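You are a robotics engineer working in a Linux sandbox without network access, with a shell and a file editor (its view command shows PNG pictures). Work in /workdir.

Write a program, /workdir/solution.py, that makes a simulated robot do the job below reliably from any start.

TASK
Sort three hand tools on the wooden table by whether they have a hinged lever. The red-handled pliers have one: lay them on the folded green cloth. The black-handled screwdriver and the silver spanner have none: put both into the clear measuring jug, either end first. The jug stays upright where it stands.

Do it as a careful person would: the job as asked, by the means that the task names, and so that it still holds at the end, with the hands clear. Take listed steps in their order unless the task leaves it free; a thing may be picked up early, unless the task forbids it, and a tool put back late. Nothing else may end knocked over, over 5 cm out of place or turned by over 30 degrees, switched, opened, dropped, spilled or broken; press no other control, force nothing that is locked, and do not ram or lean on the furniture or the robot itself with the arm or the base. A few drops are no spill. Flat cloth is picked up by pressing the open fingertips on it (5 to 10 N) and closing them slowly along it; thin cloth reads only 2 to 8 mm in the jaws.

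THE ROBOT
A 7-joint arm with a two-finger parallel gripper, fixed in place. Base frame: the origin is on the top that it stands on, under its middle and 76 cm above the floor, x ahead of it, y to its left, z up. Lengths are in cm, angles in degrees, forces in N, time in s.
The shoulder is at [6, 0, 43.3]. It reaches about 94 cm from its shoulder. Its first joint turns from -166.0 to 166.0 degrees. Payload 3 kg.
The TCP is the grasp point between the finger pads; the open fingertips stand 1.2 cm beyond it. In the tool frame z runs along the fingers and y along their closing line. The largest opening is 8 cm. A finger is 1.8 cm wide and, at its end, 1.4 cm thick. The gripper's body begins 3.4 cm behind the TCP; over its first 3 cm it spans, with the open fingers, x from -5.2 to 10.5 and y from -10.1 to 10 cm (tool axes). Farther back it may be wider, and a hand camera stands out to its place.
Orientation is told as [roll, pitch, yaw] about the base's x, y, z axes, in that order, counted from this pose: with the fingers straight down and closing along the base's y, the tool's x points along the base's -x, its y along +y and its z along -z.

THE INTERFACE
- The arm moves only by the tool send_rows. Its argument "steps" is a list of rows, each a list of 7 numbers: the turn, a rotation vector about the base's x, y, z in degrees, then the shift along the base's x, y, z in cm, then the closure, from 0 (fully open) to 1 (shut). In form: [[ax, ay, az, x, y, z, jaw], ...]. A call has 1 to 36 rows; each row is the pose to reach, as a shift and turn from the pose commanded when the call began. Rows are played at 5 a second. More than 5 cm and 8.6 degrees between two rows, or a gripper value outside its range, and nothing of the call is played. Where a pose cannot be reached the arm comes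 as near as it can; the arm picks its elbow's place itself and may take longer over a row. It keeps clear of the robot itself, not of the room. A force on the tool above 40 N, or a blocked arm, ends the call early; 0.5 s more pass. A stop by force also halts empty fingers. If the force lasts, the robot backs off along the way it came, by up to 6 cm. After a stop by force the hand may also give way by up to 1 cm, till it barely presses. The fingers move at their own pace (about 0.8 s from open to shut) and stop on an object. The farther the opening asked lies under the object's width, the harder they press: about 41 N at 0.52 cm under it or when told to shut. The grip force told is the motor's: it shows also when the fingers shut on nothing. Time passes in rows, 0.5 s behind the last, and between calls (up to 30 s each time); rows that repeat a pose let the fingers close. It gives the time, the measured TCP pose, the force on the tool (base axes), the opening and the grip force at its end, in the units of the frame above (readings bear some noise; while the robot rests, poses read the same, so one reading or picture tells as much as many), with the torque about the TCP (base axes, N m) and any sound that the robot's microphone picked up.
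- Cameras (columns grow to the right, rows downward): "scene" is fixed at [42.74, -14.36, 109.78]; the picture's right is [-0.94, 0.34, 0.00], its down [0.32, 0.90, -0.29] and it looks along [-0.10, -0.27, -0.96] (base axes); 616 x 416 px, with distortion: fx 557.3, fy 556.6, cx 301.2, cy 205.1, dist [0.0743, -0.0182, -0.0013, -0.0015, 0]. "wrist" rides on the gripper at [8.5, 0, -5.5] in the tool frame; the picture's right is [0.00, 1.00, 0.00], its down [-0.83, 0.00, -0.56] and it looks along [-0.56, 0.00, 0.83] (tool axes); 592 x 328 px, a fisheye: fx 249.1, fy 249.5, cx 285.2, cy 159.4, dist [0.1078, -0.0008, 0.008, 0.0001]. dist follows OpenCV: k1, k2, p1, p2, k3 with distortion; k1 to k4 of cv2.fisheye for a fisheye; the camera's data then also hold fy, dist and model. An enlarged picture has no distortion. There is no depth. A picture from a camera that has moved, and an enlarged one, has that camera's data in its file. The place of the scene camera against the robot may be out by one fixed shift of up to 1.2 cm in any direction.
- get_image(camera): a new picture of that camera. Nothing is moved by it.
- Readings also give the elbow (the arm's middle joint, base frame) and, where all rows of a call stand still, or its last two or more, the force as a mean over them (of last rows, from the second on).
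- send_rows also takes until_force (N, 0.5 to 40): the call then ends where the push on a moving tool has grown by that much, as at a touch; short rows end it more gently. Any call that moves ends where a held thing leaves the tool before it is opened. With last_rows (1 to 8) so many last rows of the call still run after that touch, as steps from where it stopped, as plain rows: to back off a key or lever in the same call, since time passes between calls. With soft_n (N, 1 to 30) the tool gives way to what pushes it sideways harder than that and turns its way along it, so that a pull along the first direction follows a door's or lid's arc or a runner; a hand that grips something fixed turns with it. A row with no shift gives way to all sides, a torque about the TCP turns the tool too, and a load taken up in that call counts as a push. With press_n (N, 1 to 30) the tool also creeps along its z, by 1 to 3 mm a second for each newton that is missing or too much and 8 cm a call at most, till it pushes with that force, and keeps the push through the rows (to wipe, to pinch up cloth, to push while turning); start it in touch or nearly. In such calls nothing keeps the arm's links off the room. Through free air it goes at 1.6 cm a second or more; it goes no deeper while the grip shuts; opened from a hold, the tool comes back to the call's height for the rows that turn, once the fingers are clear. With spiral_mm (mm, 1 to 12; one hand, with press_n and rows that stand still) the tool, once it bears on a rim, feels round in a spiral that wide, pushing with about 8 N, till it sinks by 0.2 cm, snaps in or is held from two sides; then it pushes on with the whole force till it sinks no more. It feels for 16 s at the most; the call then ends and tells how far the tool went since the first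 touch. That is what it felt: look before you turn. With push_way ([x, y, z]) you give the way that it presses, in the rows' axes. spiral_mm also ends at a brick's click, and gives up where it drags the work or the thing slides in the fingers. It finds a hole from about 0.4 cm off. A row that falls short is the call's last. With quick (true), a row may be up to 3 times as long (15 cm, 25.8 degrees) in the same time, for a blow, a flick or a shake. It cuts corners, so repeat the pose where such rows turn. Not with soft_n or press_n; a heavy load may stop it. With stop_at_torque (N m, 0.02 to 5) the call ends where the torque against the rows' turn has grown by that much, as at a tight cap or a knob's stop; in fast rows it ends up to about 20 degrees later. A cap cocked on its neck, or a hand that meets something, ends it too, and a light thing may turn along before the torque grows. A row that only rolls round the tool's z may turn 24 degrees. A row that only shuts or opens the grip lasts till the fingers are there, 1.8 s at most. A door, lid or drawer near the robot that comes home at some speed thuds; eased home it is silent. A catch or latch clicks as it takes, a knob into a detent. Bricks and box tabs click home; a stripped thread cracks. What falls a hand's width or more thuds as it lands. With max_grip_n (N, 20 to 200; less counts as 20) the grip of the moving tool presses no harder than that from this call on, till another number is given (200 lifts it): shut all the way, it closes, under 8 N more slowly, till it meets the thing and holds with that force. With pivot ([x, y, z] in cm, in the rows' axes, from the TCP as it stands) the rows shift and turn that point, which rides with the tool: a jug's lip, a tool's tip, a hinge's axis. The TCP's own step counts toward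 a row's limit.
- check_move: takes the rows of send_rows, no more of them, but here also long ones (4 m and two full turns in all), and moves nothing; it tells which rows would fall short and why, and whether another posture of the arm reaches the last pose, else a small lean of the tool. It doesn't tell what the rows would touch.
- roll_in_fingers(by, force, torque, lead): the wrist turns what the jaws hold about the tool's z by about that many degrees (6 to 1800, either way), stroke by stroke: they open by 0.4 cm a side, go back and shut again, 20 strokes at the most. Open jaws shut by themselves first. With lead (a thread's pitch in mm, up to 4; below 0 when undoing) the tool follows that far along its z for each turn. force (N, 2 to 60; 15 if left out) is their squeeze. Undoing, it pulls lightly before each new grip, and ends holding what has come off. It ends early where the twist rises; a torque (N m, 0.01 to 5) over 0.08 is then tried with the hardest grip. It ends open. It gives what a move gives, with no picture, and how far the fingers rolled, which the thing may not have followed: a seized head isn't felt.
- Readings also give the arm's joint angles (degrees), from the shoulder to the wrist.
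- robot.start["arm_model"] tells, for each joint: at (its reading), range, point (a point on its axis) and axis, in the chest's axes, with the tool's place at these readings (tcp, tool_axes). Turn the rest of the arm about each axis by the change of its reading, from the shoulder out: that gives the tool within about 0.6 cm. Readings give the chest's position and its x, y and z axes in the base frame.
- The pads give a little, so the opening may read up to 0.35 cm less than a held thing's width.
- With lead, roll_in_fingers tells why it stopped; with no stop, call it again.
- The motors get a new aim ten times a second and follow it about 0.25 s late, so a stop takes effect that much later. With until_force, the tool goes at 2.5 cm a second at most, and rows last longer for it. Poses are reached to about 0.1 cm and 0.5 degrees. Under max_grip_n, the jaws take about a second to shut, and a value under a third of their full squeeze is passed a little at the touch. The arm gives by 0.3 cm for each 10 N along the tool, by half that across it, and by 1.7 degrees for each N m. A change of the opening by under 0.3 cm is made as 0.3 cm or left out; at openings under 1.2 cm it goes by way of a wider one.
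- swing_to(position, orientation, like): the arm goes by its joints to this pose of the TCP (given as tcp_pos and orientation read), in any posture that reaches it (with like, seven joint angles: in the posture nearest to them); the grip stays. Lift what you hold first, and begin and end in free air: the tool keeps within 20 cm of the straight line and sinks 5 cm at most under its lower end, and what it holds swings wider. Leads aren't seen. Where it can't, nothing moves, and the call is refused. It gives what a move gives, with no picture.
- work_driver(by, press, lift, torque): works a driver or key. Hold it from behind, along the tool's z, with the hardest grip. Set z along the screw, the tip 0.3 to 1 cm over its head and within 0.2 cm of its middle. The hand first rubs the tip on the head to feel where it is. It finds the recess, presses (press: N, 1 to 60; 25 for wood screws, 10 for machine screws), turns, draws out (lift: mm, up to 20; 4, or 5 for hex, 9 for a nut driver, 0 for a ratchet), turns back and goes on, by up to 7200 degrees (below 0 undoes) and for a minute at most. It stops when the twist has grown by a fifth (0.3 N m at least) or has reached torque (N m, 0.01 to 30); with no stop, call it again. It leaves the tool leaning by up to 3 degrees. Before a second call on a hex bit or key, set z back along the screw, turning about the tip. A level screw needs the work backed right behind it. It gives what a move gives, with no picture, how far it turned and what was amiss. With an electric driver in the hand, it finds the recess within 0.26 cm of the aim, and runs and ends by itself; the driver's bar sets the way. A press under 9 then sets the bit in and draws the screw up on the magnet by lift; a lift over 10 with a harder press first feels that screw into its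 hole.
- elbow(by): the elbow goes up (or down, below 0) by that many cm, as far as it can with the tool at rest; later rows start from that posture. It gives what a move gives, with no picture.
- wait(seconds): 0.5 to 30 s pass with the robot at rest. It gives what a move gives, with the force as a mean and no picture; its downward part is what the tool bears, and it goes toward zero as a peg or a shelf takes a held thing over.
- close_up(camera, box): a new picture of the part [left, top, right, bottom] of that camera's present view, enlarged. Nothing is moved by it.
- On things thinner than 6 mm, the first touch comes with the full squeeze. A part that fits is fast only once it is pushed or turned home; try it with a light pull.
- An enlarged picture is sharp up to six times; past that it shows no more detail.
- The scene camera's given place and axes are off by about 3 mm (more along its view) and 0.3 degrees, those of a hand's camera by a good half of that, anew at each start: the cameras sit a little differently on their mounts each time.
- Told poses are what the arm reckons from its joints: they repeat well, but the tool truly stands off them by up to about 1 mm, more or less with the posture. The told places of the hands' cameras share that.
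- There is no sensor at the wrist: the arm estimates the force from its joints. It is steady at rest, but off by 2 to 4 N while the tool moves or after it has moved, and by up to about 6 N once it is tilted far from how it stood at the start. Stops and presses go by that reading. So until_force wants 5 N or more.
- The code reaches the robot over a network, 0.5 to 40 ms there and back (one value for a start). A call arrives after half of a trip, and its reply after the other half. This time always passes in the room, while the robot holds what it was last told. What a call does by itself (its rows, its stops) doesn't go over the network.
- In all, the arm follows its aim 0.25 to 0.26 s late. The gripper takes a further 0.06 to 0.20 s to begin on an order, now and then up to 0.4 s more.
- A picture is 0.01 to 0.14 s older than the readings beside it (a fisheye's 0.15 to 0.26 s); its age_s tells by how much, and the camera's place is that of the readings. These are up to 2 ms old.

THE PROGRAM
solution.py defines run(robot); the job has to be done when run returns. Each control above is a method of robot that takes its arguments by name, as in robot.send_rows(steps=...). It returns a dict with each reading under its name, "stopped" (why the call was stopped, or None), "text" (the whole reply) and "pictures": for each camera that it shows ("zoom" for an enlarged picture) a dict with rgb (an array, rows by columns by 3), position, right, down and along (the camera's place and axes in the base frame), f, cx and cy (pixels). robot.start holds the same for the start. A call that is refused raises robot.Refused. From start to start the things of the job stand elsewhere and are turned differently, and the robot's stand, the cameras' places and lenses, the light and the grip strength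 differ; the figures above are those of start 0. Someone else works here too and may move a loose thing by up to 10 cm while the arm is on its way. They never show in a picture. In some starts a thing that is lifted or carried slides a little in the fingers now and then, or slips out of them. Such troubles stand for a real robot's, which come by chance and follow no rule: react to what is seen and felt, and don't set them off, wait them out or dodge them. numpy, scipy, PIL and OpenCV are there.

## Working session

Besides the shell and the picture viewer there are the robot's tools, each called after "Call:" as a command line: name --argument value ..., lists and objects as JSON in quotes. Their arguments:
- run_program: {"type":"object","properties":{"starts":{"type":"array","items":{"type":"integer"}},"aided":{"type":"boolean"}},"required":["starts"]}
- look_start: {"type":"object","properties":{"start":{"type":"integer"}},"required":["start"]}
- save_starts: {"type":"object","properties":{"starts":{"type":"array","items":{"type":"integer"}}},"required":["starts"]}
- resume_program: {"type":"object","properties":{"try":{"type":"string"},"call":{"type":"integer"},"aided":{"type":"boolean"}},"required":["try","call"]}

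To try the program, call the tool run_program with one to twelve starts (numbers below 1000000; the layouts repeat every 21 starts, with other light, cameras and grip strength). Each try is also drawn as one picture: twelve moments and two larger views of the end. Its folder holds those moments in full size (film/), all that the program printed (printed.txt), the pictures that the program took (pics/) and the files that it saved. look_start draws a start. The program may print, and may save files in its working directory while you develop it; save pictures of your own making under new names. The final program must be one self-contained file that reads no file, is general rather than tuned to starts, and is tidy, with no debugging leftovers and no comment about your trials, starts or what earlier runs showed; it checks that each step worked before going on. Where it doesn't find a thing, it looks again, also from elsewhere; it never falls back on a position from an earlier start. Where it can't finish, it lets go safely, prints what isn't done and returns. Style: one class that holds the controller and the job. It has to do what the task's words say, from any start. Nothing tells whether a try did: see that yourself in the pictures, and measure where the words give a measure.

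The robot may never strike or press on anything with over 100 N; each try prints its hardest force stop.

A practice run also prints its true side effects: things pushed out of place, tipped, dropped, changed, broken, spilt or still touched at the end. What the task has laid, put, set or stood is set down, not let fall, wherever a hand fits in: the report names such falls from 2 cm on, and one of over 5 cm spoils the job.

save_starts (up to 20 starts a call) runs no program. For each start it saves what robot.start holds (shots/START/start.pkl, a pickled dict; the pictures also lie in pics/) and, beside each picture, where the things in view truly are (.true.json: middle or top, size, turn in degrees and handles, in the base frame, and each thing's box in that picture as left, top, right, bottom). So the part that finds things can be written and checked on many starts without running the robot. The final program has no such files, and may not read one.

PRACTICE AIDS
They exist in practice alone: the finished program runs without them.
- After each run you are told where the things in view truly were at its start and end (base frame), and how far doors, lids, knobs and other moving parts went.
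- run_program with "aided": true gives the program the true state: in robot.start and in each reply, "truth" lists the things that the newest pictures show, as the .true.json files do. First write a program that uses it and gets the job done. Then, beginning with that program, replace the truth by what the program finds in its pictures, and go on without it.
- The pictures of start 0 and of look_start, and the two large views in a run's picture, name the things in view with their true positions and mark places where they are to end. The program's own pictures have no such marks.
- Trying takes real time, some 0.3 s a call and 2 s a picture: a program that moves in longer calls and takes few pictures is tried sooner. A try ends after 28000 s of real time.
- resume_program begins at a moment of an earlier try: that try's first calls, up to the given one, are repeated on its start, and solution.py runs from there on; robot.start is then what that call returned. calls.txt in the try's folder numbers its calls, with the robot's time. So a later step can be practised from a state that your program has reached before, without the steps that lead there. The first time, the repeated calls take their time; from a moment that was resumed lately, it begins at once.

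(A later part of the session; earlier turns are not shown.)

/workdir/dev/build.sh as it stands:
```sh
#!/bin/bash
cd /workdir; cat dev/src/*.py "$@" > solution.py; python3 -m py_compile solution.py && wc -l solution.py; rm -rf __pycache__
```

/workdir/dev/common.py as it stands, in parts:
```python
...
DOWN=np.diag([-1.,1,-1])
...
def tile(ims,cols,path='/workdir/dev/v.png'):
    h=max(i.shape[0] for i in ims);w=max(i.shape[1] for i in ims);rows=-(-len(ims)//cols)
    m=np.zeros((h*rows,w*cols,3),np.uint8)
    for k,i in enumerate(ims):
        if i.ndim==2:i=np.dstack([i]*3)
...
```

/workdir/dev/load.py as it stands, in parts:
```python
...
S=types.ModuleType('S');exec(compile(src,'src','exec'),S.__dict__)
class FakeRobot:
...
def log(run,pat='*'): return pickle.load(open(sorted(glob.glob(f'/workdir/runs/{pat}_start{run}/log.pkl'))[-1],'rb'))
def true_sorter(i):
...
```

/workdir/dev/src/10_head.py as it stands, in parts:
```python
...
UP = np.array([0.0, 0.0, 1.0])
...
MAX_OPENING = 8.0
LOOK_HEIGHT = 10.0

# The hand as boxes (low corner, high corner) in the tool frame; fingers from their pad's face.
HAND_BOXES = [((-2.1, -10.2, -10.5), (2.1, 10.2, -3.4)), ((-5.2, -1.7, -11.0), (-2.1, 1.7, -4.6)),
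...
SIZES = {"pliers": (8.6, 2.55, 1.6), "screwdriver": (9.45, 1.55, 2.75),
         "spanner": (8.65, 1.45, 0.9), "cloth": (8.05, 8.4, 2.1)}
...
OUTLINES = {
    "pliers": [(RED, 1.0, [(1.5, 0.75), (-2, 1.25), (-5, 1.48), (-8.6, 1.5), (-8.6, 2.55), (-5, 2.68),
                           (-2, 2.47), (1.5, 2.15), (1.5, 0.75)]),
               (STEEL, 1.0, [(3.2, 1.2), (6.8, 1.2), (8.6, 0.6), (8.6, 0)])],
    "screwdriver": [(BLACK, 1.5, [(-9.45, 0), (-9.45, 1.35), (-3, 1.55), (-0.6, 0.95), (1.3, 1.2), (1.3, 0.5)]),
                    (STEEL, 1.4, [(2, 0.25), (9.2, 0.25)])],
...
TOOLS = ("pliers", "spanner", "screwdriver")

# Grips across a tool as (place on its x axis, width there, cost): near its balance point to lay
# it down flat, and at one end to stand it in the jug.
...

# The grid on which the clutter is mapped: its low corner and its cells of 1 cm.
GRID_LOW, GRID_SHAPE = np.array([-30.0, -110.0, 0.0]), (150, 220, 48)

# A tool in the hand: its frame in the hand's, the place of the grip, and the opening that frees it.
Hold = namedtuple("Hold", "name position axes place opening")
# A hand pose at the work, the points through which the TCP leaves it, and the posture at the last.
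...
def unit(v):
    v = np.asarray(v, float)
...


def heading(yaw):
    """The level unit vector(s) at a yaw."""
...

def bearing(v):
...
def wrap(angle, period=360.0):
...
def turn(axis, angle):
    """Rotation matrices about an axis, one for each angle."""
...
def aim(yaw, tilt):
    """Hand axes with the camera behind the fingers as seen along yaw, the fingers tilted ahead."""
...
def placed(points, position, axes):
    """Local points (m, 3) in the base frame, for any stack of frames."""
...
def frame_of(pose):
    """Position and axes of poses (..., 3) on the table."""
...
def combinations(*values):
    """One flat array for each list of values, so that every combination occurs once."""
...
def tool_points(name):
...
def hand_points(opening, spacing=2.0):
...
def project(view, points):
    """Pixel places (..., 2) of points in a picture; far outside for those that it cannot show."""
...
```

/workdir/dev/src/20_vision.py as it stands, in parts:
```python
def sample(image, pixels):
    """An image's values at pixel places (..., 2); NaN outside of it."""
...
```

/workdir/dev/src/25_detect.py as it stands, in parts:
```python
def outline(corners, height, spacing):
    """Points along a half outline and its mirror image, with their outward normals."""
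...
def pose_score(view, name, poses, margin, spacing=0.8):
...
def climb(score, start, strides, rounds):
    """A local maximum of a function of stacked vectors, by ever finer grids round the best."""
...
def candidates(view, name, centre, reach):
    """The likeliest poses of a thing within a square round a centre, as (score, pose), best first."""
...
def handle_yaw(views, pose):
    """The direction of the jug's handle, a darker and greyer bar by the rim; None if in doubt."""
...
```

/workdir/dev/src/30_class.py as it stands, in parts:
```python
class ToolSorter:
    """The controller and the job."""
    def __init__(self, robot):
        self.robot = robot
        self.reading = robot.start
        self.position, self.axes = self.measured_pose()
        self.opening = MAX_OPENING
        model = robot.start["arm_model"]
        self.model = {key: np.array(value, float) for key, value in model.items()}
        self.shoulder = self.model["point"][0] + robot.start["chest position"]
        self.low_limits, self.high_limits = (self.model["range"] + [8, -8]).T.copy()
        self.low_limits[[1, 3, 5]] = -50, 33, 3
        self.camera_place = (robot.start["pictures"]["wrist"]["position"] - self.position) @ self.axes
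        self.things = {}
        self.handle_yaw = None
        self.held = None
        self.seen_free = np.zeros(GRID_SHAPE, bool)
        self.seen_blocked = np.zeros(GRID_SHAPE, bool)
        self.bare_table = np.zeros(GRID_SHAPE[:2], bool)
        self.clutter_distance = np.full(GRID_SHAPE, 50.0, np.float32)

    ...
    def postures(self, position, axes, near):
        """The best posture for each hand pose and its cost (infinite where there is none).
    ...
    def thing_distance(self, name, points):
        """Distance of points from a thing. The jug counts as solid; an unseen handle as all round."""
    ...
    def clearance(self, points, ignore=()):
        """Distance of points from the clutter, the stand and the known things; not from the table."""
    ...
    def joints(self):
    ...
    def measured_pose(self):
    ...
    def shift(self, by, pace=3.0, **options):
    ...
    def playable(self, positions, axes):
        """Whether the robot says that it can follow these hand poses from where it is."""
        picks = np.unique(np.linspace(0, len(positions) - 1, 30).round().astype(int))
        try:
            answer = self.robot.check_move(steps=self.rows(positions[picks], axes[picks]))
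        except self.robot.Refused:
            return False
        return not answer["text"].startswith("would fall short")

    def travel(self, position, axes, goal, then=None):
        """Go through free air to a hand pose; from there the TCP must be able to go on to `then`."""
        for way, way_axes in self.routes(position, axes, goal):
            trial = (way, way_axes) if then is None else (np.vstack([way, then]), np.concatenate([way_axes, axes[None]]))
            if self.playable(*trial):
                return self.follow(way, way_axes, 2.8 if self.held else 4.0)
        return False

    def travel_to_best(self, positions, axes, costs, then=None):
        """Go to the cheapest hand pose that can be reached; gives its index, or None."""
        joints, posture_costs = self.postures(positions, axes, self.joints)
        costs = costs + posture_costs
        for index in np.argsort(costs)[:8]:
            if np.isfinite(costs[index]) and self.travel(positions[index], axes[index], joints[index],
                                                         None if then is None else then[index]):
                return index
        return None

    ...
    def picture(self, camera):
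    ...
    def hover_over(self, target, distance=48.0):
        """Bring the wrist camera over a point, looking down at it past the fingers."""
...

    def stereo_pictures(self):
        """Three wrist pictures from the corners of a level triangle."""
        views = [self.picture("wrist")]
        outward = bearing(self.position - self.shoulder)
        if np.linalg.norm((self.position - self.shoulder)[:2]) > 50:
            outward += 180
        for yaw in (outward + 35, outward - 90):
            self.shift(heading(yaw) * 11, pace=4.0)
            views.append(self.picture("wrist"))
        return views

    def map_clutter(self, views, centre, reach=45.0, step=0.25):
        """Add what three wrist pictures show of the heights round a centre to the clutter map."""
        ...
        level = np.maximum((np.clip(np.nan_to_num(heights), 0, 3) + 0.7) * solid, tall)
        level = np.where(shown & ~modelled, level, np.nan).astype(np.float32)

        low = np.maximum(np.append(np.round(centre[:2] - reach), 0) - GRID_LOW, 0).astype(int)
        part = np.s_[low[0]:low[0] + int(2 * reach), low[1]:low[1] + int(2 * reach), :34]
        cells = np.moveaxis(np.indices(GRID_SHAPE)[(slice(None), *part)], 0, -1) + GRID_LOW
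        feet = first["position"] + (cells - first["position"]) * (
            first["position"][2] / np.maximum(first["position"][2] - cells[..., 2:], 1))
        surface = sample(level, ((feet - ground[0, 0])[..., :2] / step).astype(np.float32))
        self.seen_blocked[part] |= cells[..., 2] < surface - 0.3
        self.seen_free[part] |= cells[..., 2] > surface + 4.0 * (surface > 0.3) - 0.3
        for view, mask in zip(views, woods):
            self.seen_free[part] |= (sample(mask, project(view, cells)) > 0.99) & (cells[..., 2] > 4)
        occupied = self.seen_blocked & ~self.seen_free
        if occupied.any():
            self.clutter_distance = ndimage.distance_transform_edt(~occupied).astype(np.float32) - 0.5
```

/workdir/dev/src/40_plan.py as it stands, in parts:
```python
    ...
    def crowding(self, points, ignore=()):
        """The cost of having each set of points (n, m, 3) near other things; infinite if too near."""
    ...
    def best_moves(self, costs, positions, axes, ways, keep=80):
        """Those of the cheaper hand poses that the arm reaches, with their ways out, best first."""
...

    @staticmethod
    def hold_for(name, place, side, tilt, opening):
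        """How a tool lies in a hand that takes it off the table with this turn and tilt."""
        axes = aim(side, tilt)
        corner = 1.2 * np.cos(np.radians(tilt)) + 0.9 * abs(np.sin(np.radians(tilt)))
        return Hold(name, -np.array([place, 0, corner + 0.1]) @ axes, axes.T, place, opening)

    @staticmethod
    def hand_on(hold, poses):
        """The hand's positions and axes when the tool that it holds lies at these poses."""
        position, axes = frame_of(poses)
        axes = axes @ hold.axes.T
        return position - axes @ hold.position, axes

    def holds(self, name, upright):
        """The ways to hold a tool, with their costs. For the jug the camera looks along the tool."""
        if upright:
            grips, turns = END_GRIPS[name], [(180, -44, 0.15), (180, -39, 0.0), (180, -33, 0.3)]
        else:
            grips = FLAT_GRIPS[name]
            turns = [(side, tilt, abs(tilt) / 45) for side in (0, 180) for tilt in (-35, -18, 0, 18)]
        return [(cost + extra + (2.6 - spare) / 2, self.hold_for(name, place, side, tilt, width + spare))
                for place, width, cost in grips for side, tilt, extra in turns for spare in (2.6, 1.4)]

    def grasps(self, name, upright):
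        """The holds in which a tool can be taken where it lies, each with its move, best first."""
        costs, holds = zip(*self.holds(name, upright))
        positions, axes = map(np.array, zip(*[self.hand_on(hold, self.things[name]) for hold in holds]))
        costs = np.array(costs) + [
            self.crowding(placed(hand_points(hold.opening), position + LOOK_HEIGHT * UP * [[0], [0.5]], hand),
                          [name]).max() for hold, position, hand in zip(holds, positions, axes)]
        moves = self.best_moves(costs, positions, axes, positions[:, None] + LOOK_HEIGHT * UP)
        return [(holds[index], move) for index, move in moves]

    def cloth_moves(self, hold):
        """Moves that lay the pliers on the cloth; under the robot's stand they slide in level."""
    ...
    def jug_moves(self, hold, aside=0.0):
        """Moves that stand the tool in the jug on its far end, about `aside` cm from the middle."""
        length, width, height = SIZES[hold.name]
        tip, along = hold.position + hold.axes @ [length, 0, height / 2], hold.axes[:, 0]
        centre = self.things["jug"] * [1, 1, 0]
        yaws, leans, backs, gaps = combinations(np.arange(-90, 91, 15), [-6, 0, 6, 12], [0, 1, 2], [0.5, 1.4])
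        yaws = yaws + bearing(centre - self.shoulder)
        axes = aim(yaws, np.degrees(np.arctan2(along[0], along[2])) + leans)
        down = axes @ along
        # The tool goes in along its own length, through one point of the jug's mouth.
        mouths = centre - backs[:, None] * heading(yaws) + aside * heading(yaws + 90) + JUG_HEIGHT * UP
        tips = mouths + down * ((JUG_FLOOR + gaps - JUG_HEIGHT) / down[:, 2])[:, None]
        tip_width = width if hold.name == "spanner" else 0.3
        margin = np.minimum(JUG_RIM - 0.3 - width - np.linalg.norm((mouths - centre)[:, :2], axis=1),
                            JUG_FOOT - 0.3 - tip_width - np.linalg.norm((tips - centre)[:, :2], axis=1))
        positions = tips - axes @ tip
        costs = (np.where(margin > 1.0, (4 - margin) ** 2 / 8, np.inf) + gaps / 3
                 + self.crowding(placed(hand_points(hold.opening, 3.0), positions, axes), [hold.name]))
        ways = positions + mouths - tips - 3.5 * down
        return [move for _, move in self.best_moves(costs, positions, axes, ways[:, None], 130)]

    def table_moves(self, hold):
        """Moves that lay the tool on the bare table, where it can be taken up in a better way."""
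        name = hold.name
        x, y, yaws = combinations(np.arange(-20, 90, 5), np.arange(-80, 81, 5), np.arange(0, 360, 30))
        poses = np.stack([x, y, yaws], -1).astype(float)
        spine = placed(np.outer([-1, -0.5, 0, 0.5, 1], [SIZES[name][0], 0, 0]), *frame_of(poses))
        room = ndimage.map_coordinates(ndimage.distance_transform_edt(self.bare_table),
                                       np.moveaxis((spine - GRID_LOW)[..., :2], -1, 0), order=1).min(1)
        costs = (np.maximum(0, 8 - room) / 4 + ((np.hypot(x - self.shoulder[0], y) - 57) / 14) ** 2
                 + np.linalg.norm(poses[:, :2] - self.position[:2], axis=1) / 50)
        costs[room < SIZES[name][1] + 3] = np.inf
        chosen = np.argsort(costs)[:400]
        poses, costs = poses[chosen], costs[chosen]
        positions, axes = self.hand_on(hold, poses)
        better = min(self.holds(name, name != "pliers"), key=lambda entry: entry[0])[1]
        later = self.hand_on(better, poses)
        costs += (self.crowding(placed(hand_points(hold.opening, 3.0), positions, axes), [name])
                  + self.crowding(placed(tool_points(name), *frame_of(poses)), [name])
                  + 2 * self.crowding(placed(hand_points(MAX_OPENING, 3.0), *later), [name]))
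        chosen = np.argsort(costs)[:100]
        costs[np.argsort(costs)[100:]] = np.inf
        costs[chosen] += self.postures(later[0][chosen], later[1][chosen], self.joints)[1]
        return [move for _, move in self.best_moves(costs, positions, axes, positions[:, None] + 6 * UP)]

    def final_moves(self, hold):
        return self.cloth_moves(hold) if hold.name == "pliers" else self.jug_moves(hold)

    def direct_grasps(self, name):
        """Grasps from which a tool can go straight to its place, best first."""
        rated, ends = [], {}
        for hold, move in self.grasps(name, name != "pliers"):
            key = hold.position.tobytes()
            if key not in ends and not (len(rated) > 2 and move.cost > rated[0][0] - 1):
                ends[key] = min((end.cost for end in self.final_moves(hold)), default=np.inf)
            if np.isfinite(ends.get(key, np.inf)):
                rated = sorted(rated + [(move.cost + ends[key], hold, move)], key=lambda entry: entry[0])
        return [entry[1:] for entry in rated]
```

```bash
cd /workdir/dev; python3 - <<'E'
p='src/10_head.py';s=open(p).read()
i=s.index('# Grips across');j=s.index('# The grid on which')
s=s[:i]+'''# Grips across a tool as (x, y, width there, cost): near its balance point to carry it "flat", at
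# one end to hold it "upright", and wherever the fingers can get at it to "slide" it on the table.
GRIPS = {
    "flat": {"pliers": [(0.6, 0, 4.5, 0.0), (-1.2, 0, 4.8, 0.5), (-3.0, 0, 5.1, 1.2)],
             "screwdriver": [(-4.0, 0, 3.1, 0.0), (-6.0, 0, 3.1, 0.3), (-8.0, 0, 3.0, 0.9)],
             "spanner": [(0.3, 0, 1.2, 0.0), (-1.0, 0, 1.15, 0.8), (1.6, 0, 1.25, 0.8)]},
    "upright": {"screwdriver": [(-6.6, 0, 3.1, 0.0), (-7.6, 0, 3.1, 0.2)],
                "spanner": [(-7.6, 0, 2.05, 0.0)]},
    "slide": {"pliers": [(6.0, 0, 2.4, 0.0), (-7.0, 0, 5.2, 0.0), (-7.0, 2.05, 1.2, 0.5), (-7.0, -2.05, 1.2, 0.5)],
              "screwdriver": [(-8.0, 0, 3.0, 0.0), (-4.0, 0, 3.1, 0.0), (0.0, 0, 2.1, 0.2), (4.0, 0, 0.55, 0.5),
                              (7.5, 0, 0.55, 0.7)],
              "spanner": [(-7.6, 0, 2.05, 0.0), (-4.0, 0, 1.15, 0.0), (4.0, 0, 1.4, 0.0), (7.2, 0, 2.9, 0.2)]}}
# The score from which a thing counts as seen.
SURE = {"pliers": 0.62, "screwdriver": 0.6, "spanner": 0.58, "cloth": 0.5, "jug": 0.55}

'''+s[j:]
s=s.replace('''# A tool in the hand: its frame in the hand's, the place of the grip, and the opening that frees it.
Hold = namedtuple("Hold", "name position axes place opening")''','''# A tool in the hand: its frame in the hand's, its width in the grip, and the opening that frees it.
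Hold = namedtuple("Hold", "name position axes width opening")''')
open(p,'w').write(s)

p='src/40_plan.py';s=open(p).read()
i=s.index('    @staticmethod\n    def hold_for');j=s.index('    @staticmethod\n    def hand_on')
s=s[:i]+s[j:]
i=s.index('    def holds(');j=s.index('        positions, axes = map(np.array')
s=s[:i]+'''    @staticmethod
    def holds(name, use):
        """The ways to take a tool off the table for a use, with their costs.

        To hold it upright the fingers slant toward its far end, and the camera looks along it.
        """
        for x, y, width, cost in GRIPS[use][name]:
            if use == "upright":
                turns = [(180 * (x < 0), tilt, 0, abs(tilt + 39) / 25) for tilt in (-44, -39, -33)]
            else:
                turns = [(side, tilt, lean, abs(tilt) / 45 + abs(lean) / 10)
                         for side in (0, 180) for tilt in (-35, -18, 0, 18)
                         for lean in ((0, -8, 8, -16, 16) if use == "slide" and name != "spanner" else (0,))]
            for (side, tilt, lean, extra), spare in itertools.product(turns, (2.6, 1.4)):
                axes, opening = turn([1, 0, 0], lean) @ aim(side, tilt), width + spare
                height = 0.1 - (hand_points(opening, 30) @ axes[2]).min()
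                yield (cost + extra + (2.6 - spare) / 2,
                       Hold(name, -np.array([x, y, height]) @ axes, axes.T, width, opening))

    def grasps(self, name, use):
        """The holds in which a tool can be taken where it lies, each with its move, best first."""
        costs, holds = zip(*self.holds(name, use))
'''+s[j:]
s=s.replace("moves = self.best_moves(costs, positions, axes, positions[:, None] + LOOK_HEIGHT * UP)\n        return [(holds","moves = self.best_moves(costs, positions, axes, positions[:, None] + LOOK_HEIGHT * UP, len(holds))\n        return [(holds")
s=s.replace('''        tip, along = hold.position + hold.axes @ [length, 0, height / 2], hold.axes[:, 0]
''','''        along = hold.axes[:, 0] * np.sign(hold.position @ hold.axes[:, 0])
        tip = hold.position + length * along + height / 2 * hold.axes[:, 2]
''')
i=s.index('    def table_moves');j=s.index('    def final_moves')
s=s[:i]+'''    def table_costs(self, hold, poses, use):
        """The cost of leaving a tool at these poses on the table, to take it again for a use."""
        name = hold.name
        cells = np.moveaxis(np.indices(GRID_SHAPE[:2] + (1,))[..., 0], 0, -1) + GRID_LOW
        under = ndimage.binary_closing(self.bare_table, np.ones((9, 9))) & (self.thing_distance(name, cells) < 3)
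        spine = placed(np.outer([-1, -0.5, 0, 0.5, 1], [SIZES[name][0], 0, 0]), *frame_of(poses))
        room = ndimage.map_coordinates(ndimage.distance_transform_edt(self.bare_table | under),
                                       np.moveaxis((spine - GRID_LOW)[..., :2], -1, 0), order=1).min(1)
        costs = (np.maximum(0, 8 - room) / 4 + np.linalg.norm((poses - self.things[name])[:, :2], axis=1) / 50
                 + ((np.linalg.norm((poses - self.shoulder)[:, :2], axis=1) - 57) / 14) ** 2)
        costs[(room < SIZES[name][1] + 1) | (costs > np.sort(costs)[:500][-1])] = np.inf
        some = np.flatnonzero(np.isfinite(costs))
        body = np.vstack([hand_points(hold.opening, 3.0), placed(tool_points(name), hold.position, hold.axes)])
        costs[some] += self.crowding(placed(body, *self.hand_on(hold, poses[some])), [name])
        later = min(self.holds(name, use), key=lambda entry: entry[0])[1]
        positions, axes = self.hand_on(later, poses[some])
        trouble = 2 * self.crowding(placed(hand_points(MAX_OPENING, 3.0), positions, axes), [name])
        trouble += self.postures(positions, axes, self.joints)[1]
        costs[some] += np.minimum(trouble, 8)
        return costs

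    def table_moves(self, hold):
        """Moves that lay the tool on the bare table, where it can be taken up in a better way."""
        poses = np.stack(combinations(np.arange(-20.0, 90, 5), np.arange(-80, 81, 5), np.arange(0, 360, 30)), -1)
        costs = self.table_costs(hold, poses, "flat" if hold.name == "pliers" else "upright")
        positions, axes = self.hand_on(hold, poses)
        return [move for _, move in self.best_moves(costs, positions, axes, positions[:, None] + 6 * UP)]

    def slide_moves(self, hold):
        """Moves that slide the tool straight over the table to where there is more room for it."""
        start = self.things[hold.name]
        lengths, yaws = combinations([5, 9, 13, 17], np.arange(0, 360, 15))
        shifts = lengths[:, None] * heading(yaws)
        costs = self.table_costs(hold, start + shifts, "flat")
        body = np.vstack([hand_points(hold.width, 3.0), placed(tool_points(hold.name), hold.position, hold.axes)])
        room = [self.clearance(placed(body, *self.hand_on(hold, start + part * shifts)), [hold.name]).min(1)
                for part in (0, 0.25, 0.5, 0.75)]
        costs[np.min(room, 0) < np.minimum(room[0], 1.5) - 0.2] = np.inf
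        positions, axes = self.hand_on(hold, start + shifts)
        return [move for _, move in self.best_moves(costs, positions, axes, positions[:, None] + 6 * UP)]

'''+s[j:]
i=s.index('    def direct_grasps')
s=s[:i]+'''    def plan(self, name, use, endings):
        """Grasps for a use from which there are `endings` (moves for a hold), the best pair first."""
        rated, ends = [], {}
        for hold, move in self.grasps(name, use):
            key = hold.axes.tobytes() + hold.position[:2].round(1).tobytes()
            if key not in ends and len(ends) < 10 and not (len(rated) > 2 and move.cost > rated[0][0] - 1):
                ends[key] = min((end.cost for end in endings(hold)), default=np.inf)
            if np.isfinite(ends.get(key, np.inf)):
                rated = sorted(rated + [(move.cost + ends[key], hold, move)], key=lambda entry: entry[0])
        return [entry[1:] for entry in rated]
'''
open(p,'w').write(s)
E
cat > t_plan.py <<'E'
from load import *
import time,warnings;warnings.simplefilter('ignore')
np.set_printoptions(precision=0,suppress=True,linewidth=200)
def tl(a): return round(float(np.degrees(np.arctan2(-a[2,0],-a[2,2]))))
for i in (map(int,sys.argv[1:]) if sys.argv[1:] else range(21)):
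    s=true_sorter(i);out=f'{i:2d} '
    for n in S.TOOLS:
        t=time.time()
        for k,(use,f) in enumerate([('flat' if n=='pliers' else 'upright',s.final_moves),('flat',s.table_moves),('slide',s.slide_moves)]):
            G=s.plan(n,use,f)
            if G:
                h,m=G[0];e=f(h)[0];out+=f'| {n[:3]} {["direct","REGRASP","SLIDE"][k]} g{(-h.position@h.axes).round(1)} t{tl(m.axes)} l{np.degrees(np.arcsin(m.axes[2,1])):.0f} c{m.cost:.1f} > c{e.cost:.1f} '+(f'{e.position-m.position}' if k else '');break
        else: out+=f'| {n[:3]} NONE '
        out+=f'{time.time()-t:.0f}s '
        s.things.pop(n)
    print(out,flush=True)
E
python3 t_plan.py 0 3 7 11 14 15 16 17 20
```

```text
 0 | pli direct g[1. 0. 2.] t-18 l0 c0.9 > c1.6 2s | spa REGRASP g[0. 0. 1.] t0 l0 c0.5 > c1.8 [-0.  3. -0.]1s | scr direct g[-7.  0.  2.] t-33 l0 c1.6 > c1.6 0s 
 3 | pli direct g[ 1. -0.  2.] t-18 l0 c1.6 > c0.6 1s | spa REGRASP g[ 0. -0.  2.] t-35 l0 c2.1 > c2.9 [ 0. 15.  0.]1s | scr direct g[-8. -0.  2.] t-39 l0 c1.2 > c1.3 1s 
 7 | pli SLIDE g[6. 0. 1.] t0 l0 c0.7 > c2.7 [-4.  4.  0.]3s | spa direct g[-8. -0.  2.] t-39 l0 c0.6 > c1.9 0s | scr REGRASP g[-4.  0.  1.] t0 l0 c0.9 > c2.0 [  6. -16.   0.]3s 
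11 | pli direct g[1. 0. 2.] t-18 l0 c1.2 > c1.2 1s | spa REGRASP g[0. 0. 1.] t0 l0 c0.6 > c1.8 [-12.   2.   0.]1s | scr SLIDE g[8. 0. 1.] t0 l0 c1.5 > c3.4 [ -3. -13.   0.]3s 
14 | pli direct g[1. 0. 2.] t-35 l0 c1.8 > c0.7 1s | spa NONE 0s | scr direct g[-7.  0.  2.] t-33 l0 c1.7 > c2.1 0s 
15 | pli direct g[1. 0. 2.] t-35 l0 c1.4 > c2.0 2s | spa direct g[-8.  0.  2.] t-44 l0 c2.5 > c1.6 1s | scr SLIDE g[4. 0. 2.] t-35 l0 c2.0 > c4.7 [ -0. -17.   0.]3s 
16 | pli REGRASP g[1. 0. 1.] t0 l0 c1.1 > c2.5 [ 2. 15.  0.]6s | spa SLIDE g[ 7. -0.  2.] t18 l0 c1.3 > c4.9 [-9.  9.  0.]1s | scr direct g[-8. -0.  2.] t-39 l0 c0.8 > c1.5 1s 
17 | pli direct g[1. 0. 2.] t-35 l0 c1.3 > c1.0 1s | spa REGRASP g[0. 0. 1.] t0 l0 c0.6 > c2.7 [-7.  5.  0.]3s | scr REGRASP g[-4.  0.  1.] t0 l0 c0.6 > c1.5 [-4.  0. -0.]1s 
20 | pli SLIDE g[-7. -2.  2.] t-18 l-16 c3.4 > c2.5 [-16.   4.   0.]2s | spa REGRASP g[0. 0. 1.] t0 l0 c1.0 > c1.7 [ -0. -18.   0.]3s | scr direct g[-8. -0.  2.] t-39 l0 c0.9 > c1.4 1s 
```

```bash
cd /workdir/dev; cat > src/50_job.py <<'E'

    # ------------------------------------------------------------------ finding the things

    def spot(self, name, view, centre, reach, doubt=0.0):
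        """Look for a thing round a centre in a picture, and note its pose if it shows well."""
        found = candidates(view, name, centre, reach)
        if not found or found[0][0] < SURE[name] + doubt:
            return False
        self.note(name, sharpen(view, name, found[0][1]))
        return True

    def note(self, name, pose):
        if name == "jug" and not is_near(pose, self.things.get(name), 2.0, 360):
            self.handle_yaw = None
        self.things[name] = pose

    def scan(self):
        """Note which things the scene camera shows to have moved."""
        view = self.picture("scene")
        for name, pose in self.things.items():
            found = candidates(view, name, pose, 20)
            there = [score for score, other in found if is_near(other, pose, 2.5, 360)]
            if found and found[0][0] > max([SURE[name]] + there) + 0.05:
                self.note(name, found[0][1])
                self.surveyed.discard(name)

    def park(self, side):
        """Raise the hand and bring it near the stand, turned aside from the scene camera's view."""
        camera = self.robot.start["pictures"]["scene"]
        middle = camera["position"] - camera["along"] * camera["position"][2] / camera["along"][2]
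        yaw = bearing(middle - self.shoulder) + side
        yaws = np.arange(-180, 180, 30)
        positions = np.tile(self.shoulder + 42 * heading(yaw) + 5 * UP, (len(yaws), 1))
        return self.travel_to_best(positions, aim(yaws, 0.0), np.zeros(len(yaws))) is not None

    def leads(self, name):
        """Places to look for a thing: where it was, what the scene camera suggests, then all over."""
        if name in self.things:
            yield self.things[name]
        for side in (None, -60, 60):
            if side is None or self.park(side):
                for score, pose in candidates(self.picture("scene"), name, np.array([45.0, 0.0]), 85)[:3]:
                    if score > SURE[name] - 0.15:
                        yield pose
        for reach, yaws in ((38, np.arange(-75, 76, 50)), (70, np.arange(70, -71, -28))):
            yield from self.shoulder + reach * heading(yaws)

    def survey(self, name):
        """Find a thing with the wrist camera and map what stands round it."""
        tried = []
        for place in self.leads(name):
            if any(is_near(place, other, 6, 360) for other in tried):
                continue
            tried.append(place)
            for _ in range(3):
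                if not self.hover_over(place * [1, 1, 0]):
                    break
                view = self.picture("wrist")
                if not self.spot(name, view, place, 26):
                    break
                if is_near(self.things[name], place, 7, 360):
                    self.take_stock(name, view)
                    return True
                place = self.things[name]
        self.things.pop(name, None)
        return False

    def take_stock(self, name, view):
        for other, pose in self.things.items():
            if other != name and is_near(pose, self.things[name], 30, 360):
                self.spot(other, view, pose, 18, doubt=0.12)
        views = self.stereo_pictures(view)
        self.map_clutter(views, self.things[name])
        if name == "jug":
            self.handle_yaw = handle_yaw(views, self.things[name])
        self.surveyed.add(name)

    # ------------------------------------------------------------------ handling the tools

    def reach(self, moves):
        """Travel to the outer end of the first move that the arm can make; gives its index."""
        for index, move in enumerate(moves[:8]):
            if self.travel(move.way[-1], move.axes, move.joints, [*move.way[-2::-1], move.position]):
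                return index
        return None

    def take(self, name, grasps):
        """Grip a tool, looking at it again on the way down; True if the fingers hold it."""
        self.opening = max(hold.opening for hold, _ in grasps[:8])
        index = self.reach([move for _, move in grasps])
        if index is None:
            return False
        hold, move = grasps[index]
        self.opening = hold.opening
        planned = self.things[name]
        for height in (3.5, 0.0):
            if not self.spot(name, self.picture("wrist"), planned, 18) or not is_near(self.things[name], planned, 1.5, 8):
                self.surveyed.discard(name)
                return False
            position, axes = self.hand_on(hold, self.things[name])
            self.follow(position + 3.5 * UP, axes, 2.5)
            if not height:
                self.follow(position, axes, 1.0, until_force=TOUCH)
        if self.position[2] < position[2] + 0.35:
            gap = self.set_opening(0.0)
            if -0.6 < gap - hold.width < 0.3:
                self.held = hold
                return True
        self.let_go(hold.opening)
        return False

    def let_go(self, opening, way=None):
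        """Open the fingers and leave along a way, or else straight up."""
        self.held = None
        self.set_opening(opening)
        way = self.position + LOOK_HEIGHT * UP if way is None else way
        way = np.reshape(way, (-1, 3))
        self.follow(way, np.tile(self.axes, (len(way), 1, 1)), 2.0)

    def lift(self):
        self.shift(LOOK_HEIGHT * UP, 1.5)
        return self.still_held()

    def still_held(self):
        return self.reading["finger_gap"] > self.held.width - 0.7

    def set_down(self, move):
        """From the outer end of a move, lower the held tool until it rests, and let it go."""
        way = np.vstack([move.way[-2::-1], move.position + unit(move.way[0] - move.position) * 2.5])
        self.follow(way, np.tile(move.axes, (len(way), 1, 1)), 1.5)
        self.follow(move.position, move.axes, 1.0, until_force=TOUCH)
        self.let_go(self.held.opening, move.way)

    def lay_on_cloth(self):
        index = self.reach(moves := self.cloth_moves(self.held))
        self.picture("wrist")
        self.set_down(moves[index])
        return True

    def stand_in_jug(self):
        name = self.held.name
        moves = self.jug_moves(self.held)
        index = self.reach(moves)
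        self.picture("wrist")
        self.picture("scene")
        self.set_down(moves[index])
        del self.things[name]
        self.hover_over(self.things["jug"] * [1, 1, 0], 42)
        self.picture("wrist")
        return True

    def rearrange(self, use):
        name, hold = self.held.name, self.held
        if use == "slide":
            move = self.slide_moves(hold)[0]
            self.follow(move.position, move.axes, 1.0)
            self.let_go(hold.opening)
        else:
            moves = self.table_moves(hold)
            self.lift()
            move = moves[self.reach(moves)]
            self.set_down(move)
        origin = move.position + move.axes @ hold.position
        self.things[name] = np.append(origin[:2], bearing(move.axes @ hold.axes[:, 0]))
        self.surveyed.discard(name)

    def advance(self, name, may_slide):
        """Take one step with a tool: to its place if it can go there, else to a better spot."""
        grasps = self.plan(name, "flat" if name == "pliers" else "upright", self.final_moves)
        if grasps:
            if self.take(name, grasps) and self.lift():
                self.picture("wrist")
                if self.lay_on_cloth() if name == "pliers" else self.stand_in_jug():
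                    self.done.add(name)
            return True
        for use, endings in [("flat", self.table_moves), ("slide", self.slide_moves)][:1 + may_slide]:
            grasps = self.plan(name, use, endings)
            if grasps:
                if self.take(name, grasps):
                    self.rearrange(use)
                return True
        return False

    def run(self):
        self.shift(UP * max(0.0, 48 - self.position[2]))
        view = self.picture("scene")
        for name in SURE:
            found = candidates(view, name, np.array([45.0, 0.0]), 85)
            if found and found[0][0] > SURE[name]:
                self.things[name] = found[0][1]
        for _ in range(12):
            left = [name for name in TOOLS if name not in self.done]
            if not left:
                break
            self.scan()
            for name in ["jug", "cloth"] + left[::-1]:
                if name not in self.surveyed:
                    self.survey(name)
            if not any(self.advance(name, may_slide) for may_slide in (False, True) for name in left):
                break
E
cat >> src/25_detect.py <<'E'


def sharpen(view, name, pose):
    """A pose made exact by fitting the outline as closely as the picture's grain allows."""
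    pixel = np.linalg.norm(view["position"] - pose * [1, 1, 0]) / view["f"]
    margin = np.clip(2 * pixel, 0.15, 0.5) * (2 if name in ("jug", "cloth") else 1)
    strides = [0.5, 0.5, 0 if name == "jug" else 3]
    starts = [pose, pose + [0, 0, 180]] if name == "spanner" else [pose]
    fits = [climb(lambda trials: pose_score(view, name, trials, margin, 0.3), start, strides, 5) for start in starts]
    return max(fits, key=lambda fit: fit[1])[0]


def is_near(pose, other, distance, angle):
    return (other is not None and np.linalg.norm((pose - other)[:2]) < distance
            and abs(wrap(pose[2] - other[2])) < angle)
E
python3 - <<'E'
p='src/30_class.py';s=open(p).read()
s=s.replace("        self.held = None\n","        self.surveyed, self.done = set(), set()\n        self.held = None\n",1)
s=s.replace('''    def stereo_pictures(self):
        """Three wrist pictures from the corners of a level triangle."""
        views = [self.picture("wrist")]
''','''    def stereo_pictures(self, view):
        """A wrist picture just taken and two more, from the corners of a level triangle."""
        views = [view]
''')
s=s.replace('''            trial = (way, way_axes) if then is None else (np.vstack([way, then]), np.concatenate([way_axes, axes[None]]))
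            if self.playable(*trial):
''','''            if self.playable(np.vstack([way, *then]), np.concatenate([way_axes] + [axes[None]] * len(then))):
''').replace("def travel(self, position, axes, goal, then=None):","def travel(self, position, axes, goal, then=()):").replace("be able to go on to `then`","be able to go on through `then`")
s=s.replace("picks = np.unique(np.linspace(0, len(positions) - 1, 30).round().astype(int))","picks = np.unique(np.append(np.linspace(0, len(positions) - 1, 30).astype(int), len(positions) - [2, 3]))".replace("len(positions) - [2, 3]","np.arange(len(positions))[-4:]"))
s=s.replace("def travel_to_best(self, positions, axes, costs, then=None):","def travel_to_best(self, positions, axes, costs):").replace('''self.travel(positions[index], axes[index], joints[index],
                                                         None if then is None else then[index]):''','''self.travel(positions[index], axes[index], joints[index]):''')
s=s.replace('''        self.seen_blocked[part] |= cells[..., 2] < surface - 0.3
''','''        # Low things may have been moved, so there the newest look counts.
        renewed = (cells[..., 2] < 4) & (sample(np.float32(shown), spots) > 0.99)
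        self.seen_blocked[part] &= ~renewed
        self.seen_free[part] &= ~renewed
        self.seen_blocked[part] |= cells[..., 2] < surface - 0.3
''').replace('''        surface = sample(level, ((feet - ground[0, 0])[..., :2] / step).astype(np.float32))
''','''        spots = np.float32((feet - ground[0, 0])[..., :2] / step)
        surface = sample(level, spots)
''')
s=s.replace('''        for view, mask in zip(views, woods):
''','''        for view, mask in zip(views, woods):
            table = mask * (cv2.blur(np.nan_to_num(view["tone"][..., 2]), (7, 7)) < 0.11)
            self.bare_table[part[:2]] |= sample(table, project(view, cells[:, :, 0])) > 0.99
''')
open(p,'w').write(s)
p='src/10_head.py';s=open(p).read()
s=s.replace("LOOK_HEIGHT = 10.0\n","LOOK_HEIGHT = 10.0\nTOUCH = 8.0\n")
open(p,'w').write(s)
E
cat > p_dev.py <<'E'


def run(robot):
    import pickle, traceback, warnings, time
    warnings.simplefilter('ignore')
    NAMES={'pliers':'pliers','folded cleaning cloth':'cloth','cross-head screwdriver':'screwdriver','measuring jug':'jug','spanner':'spanner'}
    LOG=[];TR={};lines=[]
    def tp(n,t):
        c=np.array(t['centre']);u=heading(t['yaw'])[:2];v=np.array([-u[1],u[0]])
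        return np.r_[c[:2]+{'jug':-1.4*u,'pliers':.8*v}.get(n,0),t['yaw']]
    def say(*a): lines.append(f'{s.reading.get("time_s",0):5.0f} '+' '.join(str(x) for x in a))
    class Dev(ToolSorter):
        def develop(self,picture,camera):
            v=super().develop(picture,camera)
            T={NAMES[t['name']]:t for t in self.last.get('truth',[]) if t['name'] in NAMES};TR.update(T)
            v['id']=len(LOG);LOG.append(dict(view=dict(picture),camera=camera,T=T,gap=self.reading['finger_gap'],pose=self.measured_pose(),held=self.held and tuple(self.held),things=dict(self.things),t=self.reading.get('time_s'),stack=[f.name for f in traceback.extract_stack()[-6:-2]],q=self.joints))
            return v
        def spot(self,name,view,*a,**k):
            r=super().spot(name,view,*a,**k)
            if not k:
                e=''
                if r and name in LOG[view['id']]['T']:
                    t=tp(name,LOG[view['id']]['T'][name]);d=self.things[name]-t;e=np.r_[((d*[1,1,0])@turn(UP,t[2]))[:2],wrap(d[2],90 if name=='cloth' else 360)].round(2)
                say('  spot',name,'#%d'%view['id'],r,e)
            return r
        def follow(self,*a,**k):
            r=super().follow(*a,**k)
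            if not r: say('  FOLLOW short',self.reading['stopped'],self.position.round(1),'goal',np.reshape(a[0],(-1,3))[-1].round(1),'F',self.reading['ft_force'],[f.name for f in traceback.extract_stack()[-4:-1]])
            return r
        def set_opening(self,o):
            g=super().set_opening(o);say('  open',round(o,1),'gap',g,self.position.round(1));return g
    def wrapm(n):
        f=getattr(ToolSorter,n)
        def g(self,*a,**k):
            r=f(self,*a,**k)
            x=len(r) if isinstance(r,list) else r
            if n not in('travel','hover_over','park') or not r: say(n,*[y for y in a if isinstance(y,str)],'->',x,self.joints.round() if n in('reach','travel') else '')
            return r
        setattr(Dev,n,g)
    for n in ('survey','take','lift','reach','plan','travel','hover_over','park','lay_on_cloth','stand_in_jug','rearrange','still_held','check_hold','in_jug','on_cloth'):
        if hasattr(ToolSorter,n): wrapm(n)
    class R:
        def __getattr__(_,k):
            f=getattr(robot,k)
            if k in('get_image','close_up'):
                def g(**kw): s.last=f(**kw);return s.last
                return g
            return f
    s=Dev(R());t0=time.time()
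    try: s.run()
    except Exception: say(traceback.format_exc());print(traceback.format_exc()[-600:])
    say('end',sorted(s.done));print(lines[-1],'real',round(time.time()-t0))
    open('dev.txt','w').write('\n'.join(lines)+'\n');pickle.dump(LOG,open('log.pkl','wb'))
E
./build.sh dev/p_dev.py
```

```text
1160 solution.py
```

Call:
run_program --starts '[13]' --aided true

```text
start 13: the program ran to its end; ended at 273 s after 213 calls; force stops 0; side effects: none; picture: runs/009_start13/film.png
truly, at the start (base frame, cm): pliers middle [40.0, 40.2, 0.8], turned -61.0 degrees; folded cleaning cloth middle [25.6, 19.9, 1.0], turned 107.0 degrees; cross-head screwdriver middle [29.9, 62.1, 1.4], turned 98.0 degrees; measuring jug middle [58.5, 57.3, 7.3], turned -139.0 degrees; spanner middle [62.4, 41.7, 0.4], turned 61.0 degrees
truly, at the end (base frame, cm): pliers middle [39.9, 40.1, 0.8], turned -61.0 degrees; folded cleaning cloth middle [25.6, 19.9, 1.0], turned 107.0 degrees; cross-head screwdriver middle [29.9, 62.1, 1.4], turned 98.0 degrees; measuring jug middle [58.5, 57.3, 7.3], turned -139.0 degrees; spanner middle [62.4, 41.7, 0.4], turned 61.0 degrees; bagged ball bearing middle [17.7, 48.2, 0.5], turned 84.0 degrees; bagged ball bearing middle [15.9, 46.4, 0.5], turned 65.0 degrees; track link middle [14.2, 36.5, 1.4], turned to -0.0 degrees (shut 0.0, open 50.0); bagged ball bearing middle [14.8, 48.7, 0.5], turned 45.0 degrees; track link middle [13.4, 32.8, 1.4], turned to -0.0 degrees (shut 0.0, open 50.0); zip bag of bearings middle [14.7, 50.3, 0.4]; track link middle [11.9, 39.1, 1.4], turned to 0.0 degrees (shut 0.0, open 50.0); ball bearing middle [46.8, 68.5, 0.8], turned 45.0 degrees; track link middle [10.8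, 29.7, 1.4], turned to -0.0 degrees (shut 0.0, open 50.0); track link middle [9.1, 44.3, 1.4], turned to 0.0 degrees (shut 0.0, open 50.0); track link middle [8.3, 38.2, 1.4], turned to 0.0 degrees (shut 0.0, open 50.0)
truly, parts that move: track link turns from 0 (shut) to 50 (open) degrees: -0 at the start, -0 to -0 on the way, -0 at the end; track link turns from 0 (shut) to 50 (open) degrees: -0 at the start, -0 to -0 on the way, -0 at the end; track link turns from 0 (shut) to 50 (open) degrees: -0 at the start, -0 to -0 on the way, -0 at the end; filter basket lid turns from 0 (shut) to 120 (open) degrees: 10.8 at the start, 10.8 to 10.8 on the way, 10.8 at the end; filter basket catch turns from 90 (shut) to 0 (open) degrees: 0 at the start, 0 to 0 on the way, 0 at the end; track link turns from 0 (shut) to 50 (open) degrees: 0 at the start, 0 to 0 on the way, 0 at the end; track link turns from 0 (shut) to 50 (open) degrees: 0 at the start, 0 to 0 on the way, 0 at the end; track link turns from 0 (shut) to 50 (open) degrees: 0 at the start, 0 to 0 on the way, 0 at the end
  273 end [] real 270
```

```bash
cd /workdir; head -60 runs/009_start13/dev.txt; wc -l dev/src/*
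```

```text
    8   spot jug #2 True [4.00e-01 1.00e-01 1.39e+02]
   15 survey jug -> True 
   20   spot cloth #5 True [0.07 0.23 0.05]
   26 survey cloth -> True 
   32   spot screwdriver #8 True [-0.1  -0.01  0.21]
   38 survey screwdriver -> True 
   43   spot spanner #11 True [0.02 0.25 0.84]
   50 survey spanner -> True 
   54   spot pliers #14 True [-0.06 -0.02  0.15]
   60 survey pliers -> True 
   60 plan pliers flat -> 10 
   65 reach -> 0 [ 35.  34.   9. 125.  69.  31.  40.]
   66   spot pliers #17 True [0.15 0.01 0.51]
   69   spot pliers #18 True [-0.68  0.    0.75]
   75   open 0.0 gap 4.93 [40.7 40.7  1.6]
   77   open 7.1 gap 7.12 [40.7 40.7  1.6]
   80 take pliers -> False 
   80 plan pliers flat -> 6 
   82 reach -> 0 [ 34.  34.  10. 125.  68.  31.  40.]
   84   spot pliers #20 True [-0.01  0.    0.41]
   86   spot pliers #21 True [-0.55  0.03  0.71]
   93   open 0.0 gap 4.9 [40.8 40.6  1.6]
   95   open 7.1 gap 7.1 [40.8 40.6  1.6]
   97 take pliers -> False 
   97 plan pliers flat -> 6 
  100 reach -> 0 [ 35.  34.  10. 125.  68.  31.  41.]
  101   spot pliers #23 True [0.13 0.01 0.51]
  104   spot pliers #24 True [-0.67  0.04  0.73]
  110   open 0.0 gap 4.93 [40.7 40.7  1.6]
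  112   open 7.1 gap 7.14 [40.7 40.7  1.6]
  115 take pliers -> False 
  115 plan pliers flat -> 6 
  118 reach -> 0 [ 35.  34.  10. 125.  68.  31.  41.]
  119   spot pliers #26 True [ 0.07 -0.07  0.04]
  122   spot pliers #27 True [-0.77 -0.06  0.43]
  128   open 0.0 gap 4.94 [40.7 40.7  1.6]
  130   open 7.1 gap 7.14 [40.7 40.7  1.6]
  132 take pliers -> False 
  132 plan pliers flat -> 6 
  135 reach -> 0 [ 35.  34.  10. 125.  68.  31.  41.]
  136   spot pliers #29 True [-0.03 -0.05  0.19]
  139   spot pliers #30 True [-0.84 -0.08  0.28]
  145   open 0.0 gap 4.94 [40.6 40.8  1.6]
  148   open 7.1 gap 7.15 [40.6 40.8  1.6]
  150 take pliers -> False 
  150 plan pliers flat -> 6 
  153 reach -> 0 [ 35.  34.  10. 125.  69.  31.  40.]
  154   spot pliers #32 True [-0.    0.01  0.2 ]
  157   spot pliers #33 True [-0.65  0.    0.59]
  163   open 0.0 gap 4.93 [40.7 40.6  1.6]
  165   open 7.1 gap 7.14 [40.7 40.6  1.6]
  167 take pliers -> False 
  167 plan pliers flat -> 6 
  170 reach -> 0 [ 34.  34.  11. 125.  68.  30.  41.]
  171   spot pliers #35 True [-0.05 -0.04  0.33]
  174   spot pliers #36 True [-0.88 -0.01  0.62]
  180   open 0.0 gap 4.96 [40.6 40.8  1.6]
  182   open 7.1 gap 7.06 [40.6 40.8  1.6]
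  185 take pliers -> False 
  185 plan pliers flat -> 6 
  173 dev/src/10_head.py
   80 dev/src/20_vision.py
  166 dev/src/25_detect.py
  332 dev/src/30_class.py
  156 dev/src/40_plan.py
  200 dev/src/50_job.py
 1107 total
```

```bash
cd /workdir/dev; sed -i 's/"pliers": \[(0.6, 0, 4.5, 0.0), (-1.2, 0, 4.8, 0.5), (-3.0, 0, 5.1, 1.2)\]/"pliers": [(0.6, 0, 4.9, 0.0), (-1.2, 0, 5.1, 0.5), (-3.0, 0, 5.3, 1.2)]/' src/10_head.py
sed -i 's/if -0.6 < gap - hold.width < 0.3:/if abs(gap - hold.width) < 0.15 * hold.width + 0.2:/' src/50_job.py
cat >> load.py <<'E'
def devlog(r): return pickle.load(open(sorted(glob.glob(f'/workdir/runs/{r}*/log.pkl'))[-1],'rb'))
def dev_view(e,s=None):
    s=s or S.ToolSorter(FakeRobot(0));p,R=e['pose']
    s.reading=dict(s.reading,tcp_pos=p,orientation=Ro.from_matrix(R@DOWN).as_euler('xyz',degrees=True),finger_gap=e['gap']);s.held=S.Hold(*e['held']) if e['held'] else None
    return s.develop(e['view'],e['camera'])
def draw(im,view,name,pos,axes,col):
    for look,h,c in S.OUTLINES[name]:
        for p in S.project(view,S.placed(S.outline(c,h,.3)[0],pos,axes)): cv2.circle(im,(int(round(p[0])),int(round(p[1]))),0,col,-1)
E
cat > t_show.py <<'E'
from load import *
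ims=[]
for a in sys.argv[1:]:
    r,ids=a.split(':');L=devlog(r)
    for k in map(int,ids.split(',')):
        e=L[k];im=e['view']['rgb'].copy()
        if e['held']:
            p,R=e['pose'];h=e['held'];draw(im,e['view'],h[0],p+R@h[1],R@h[2],(0,255,0))
        cv2.putText(im,f'{r} #{k}',(4,14),0,.5,(255,255,0));ims.append(im)
tile(ims,min(3,len(ims)))
E
./build.sh dev/p_dev.py; python3 t_show.py 009:14,17,18
```

```text
1160 solution.py
```

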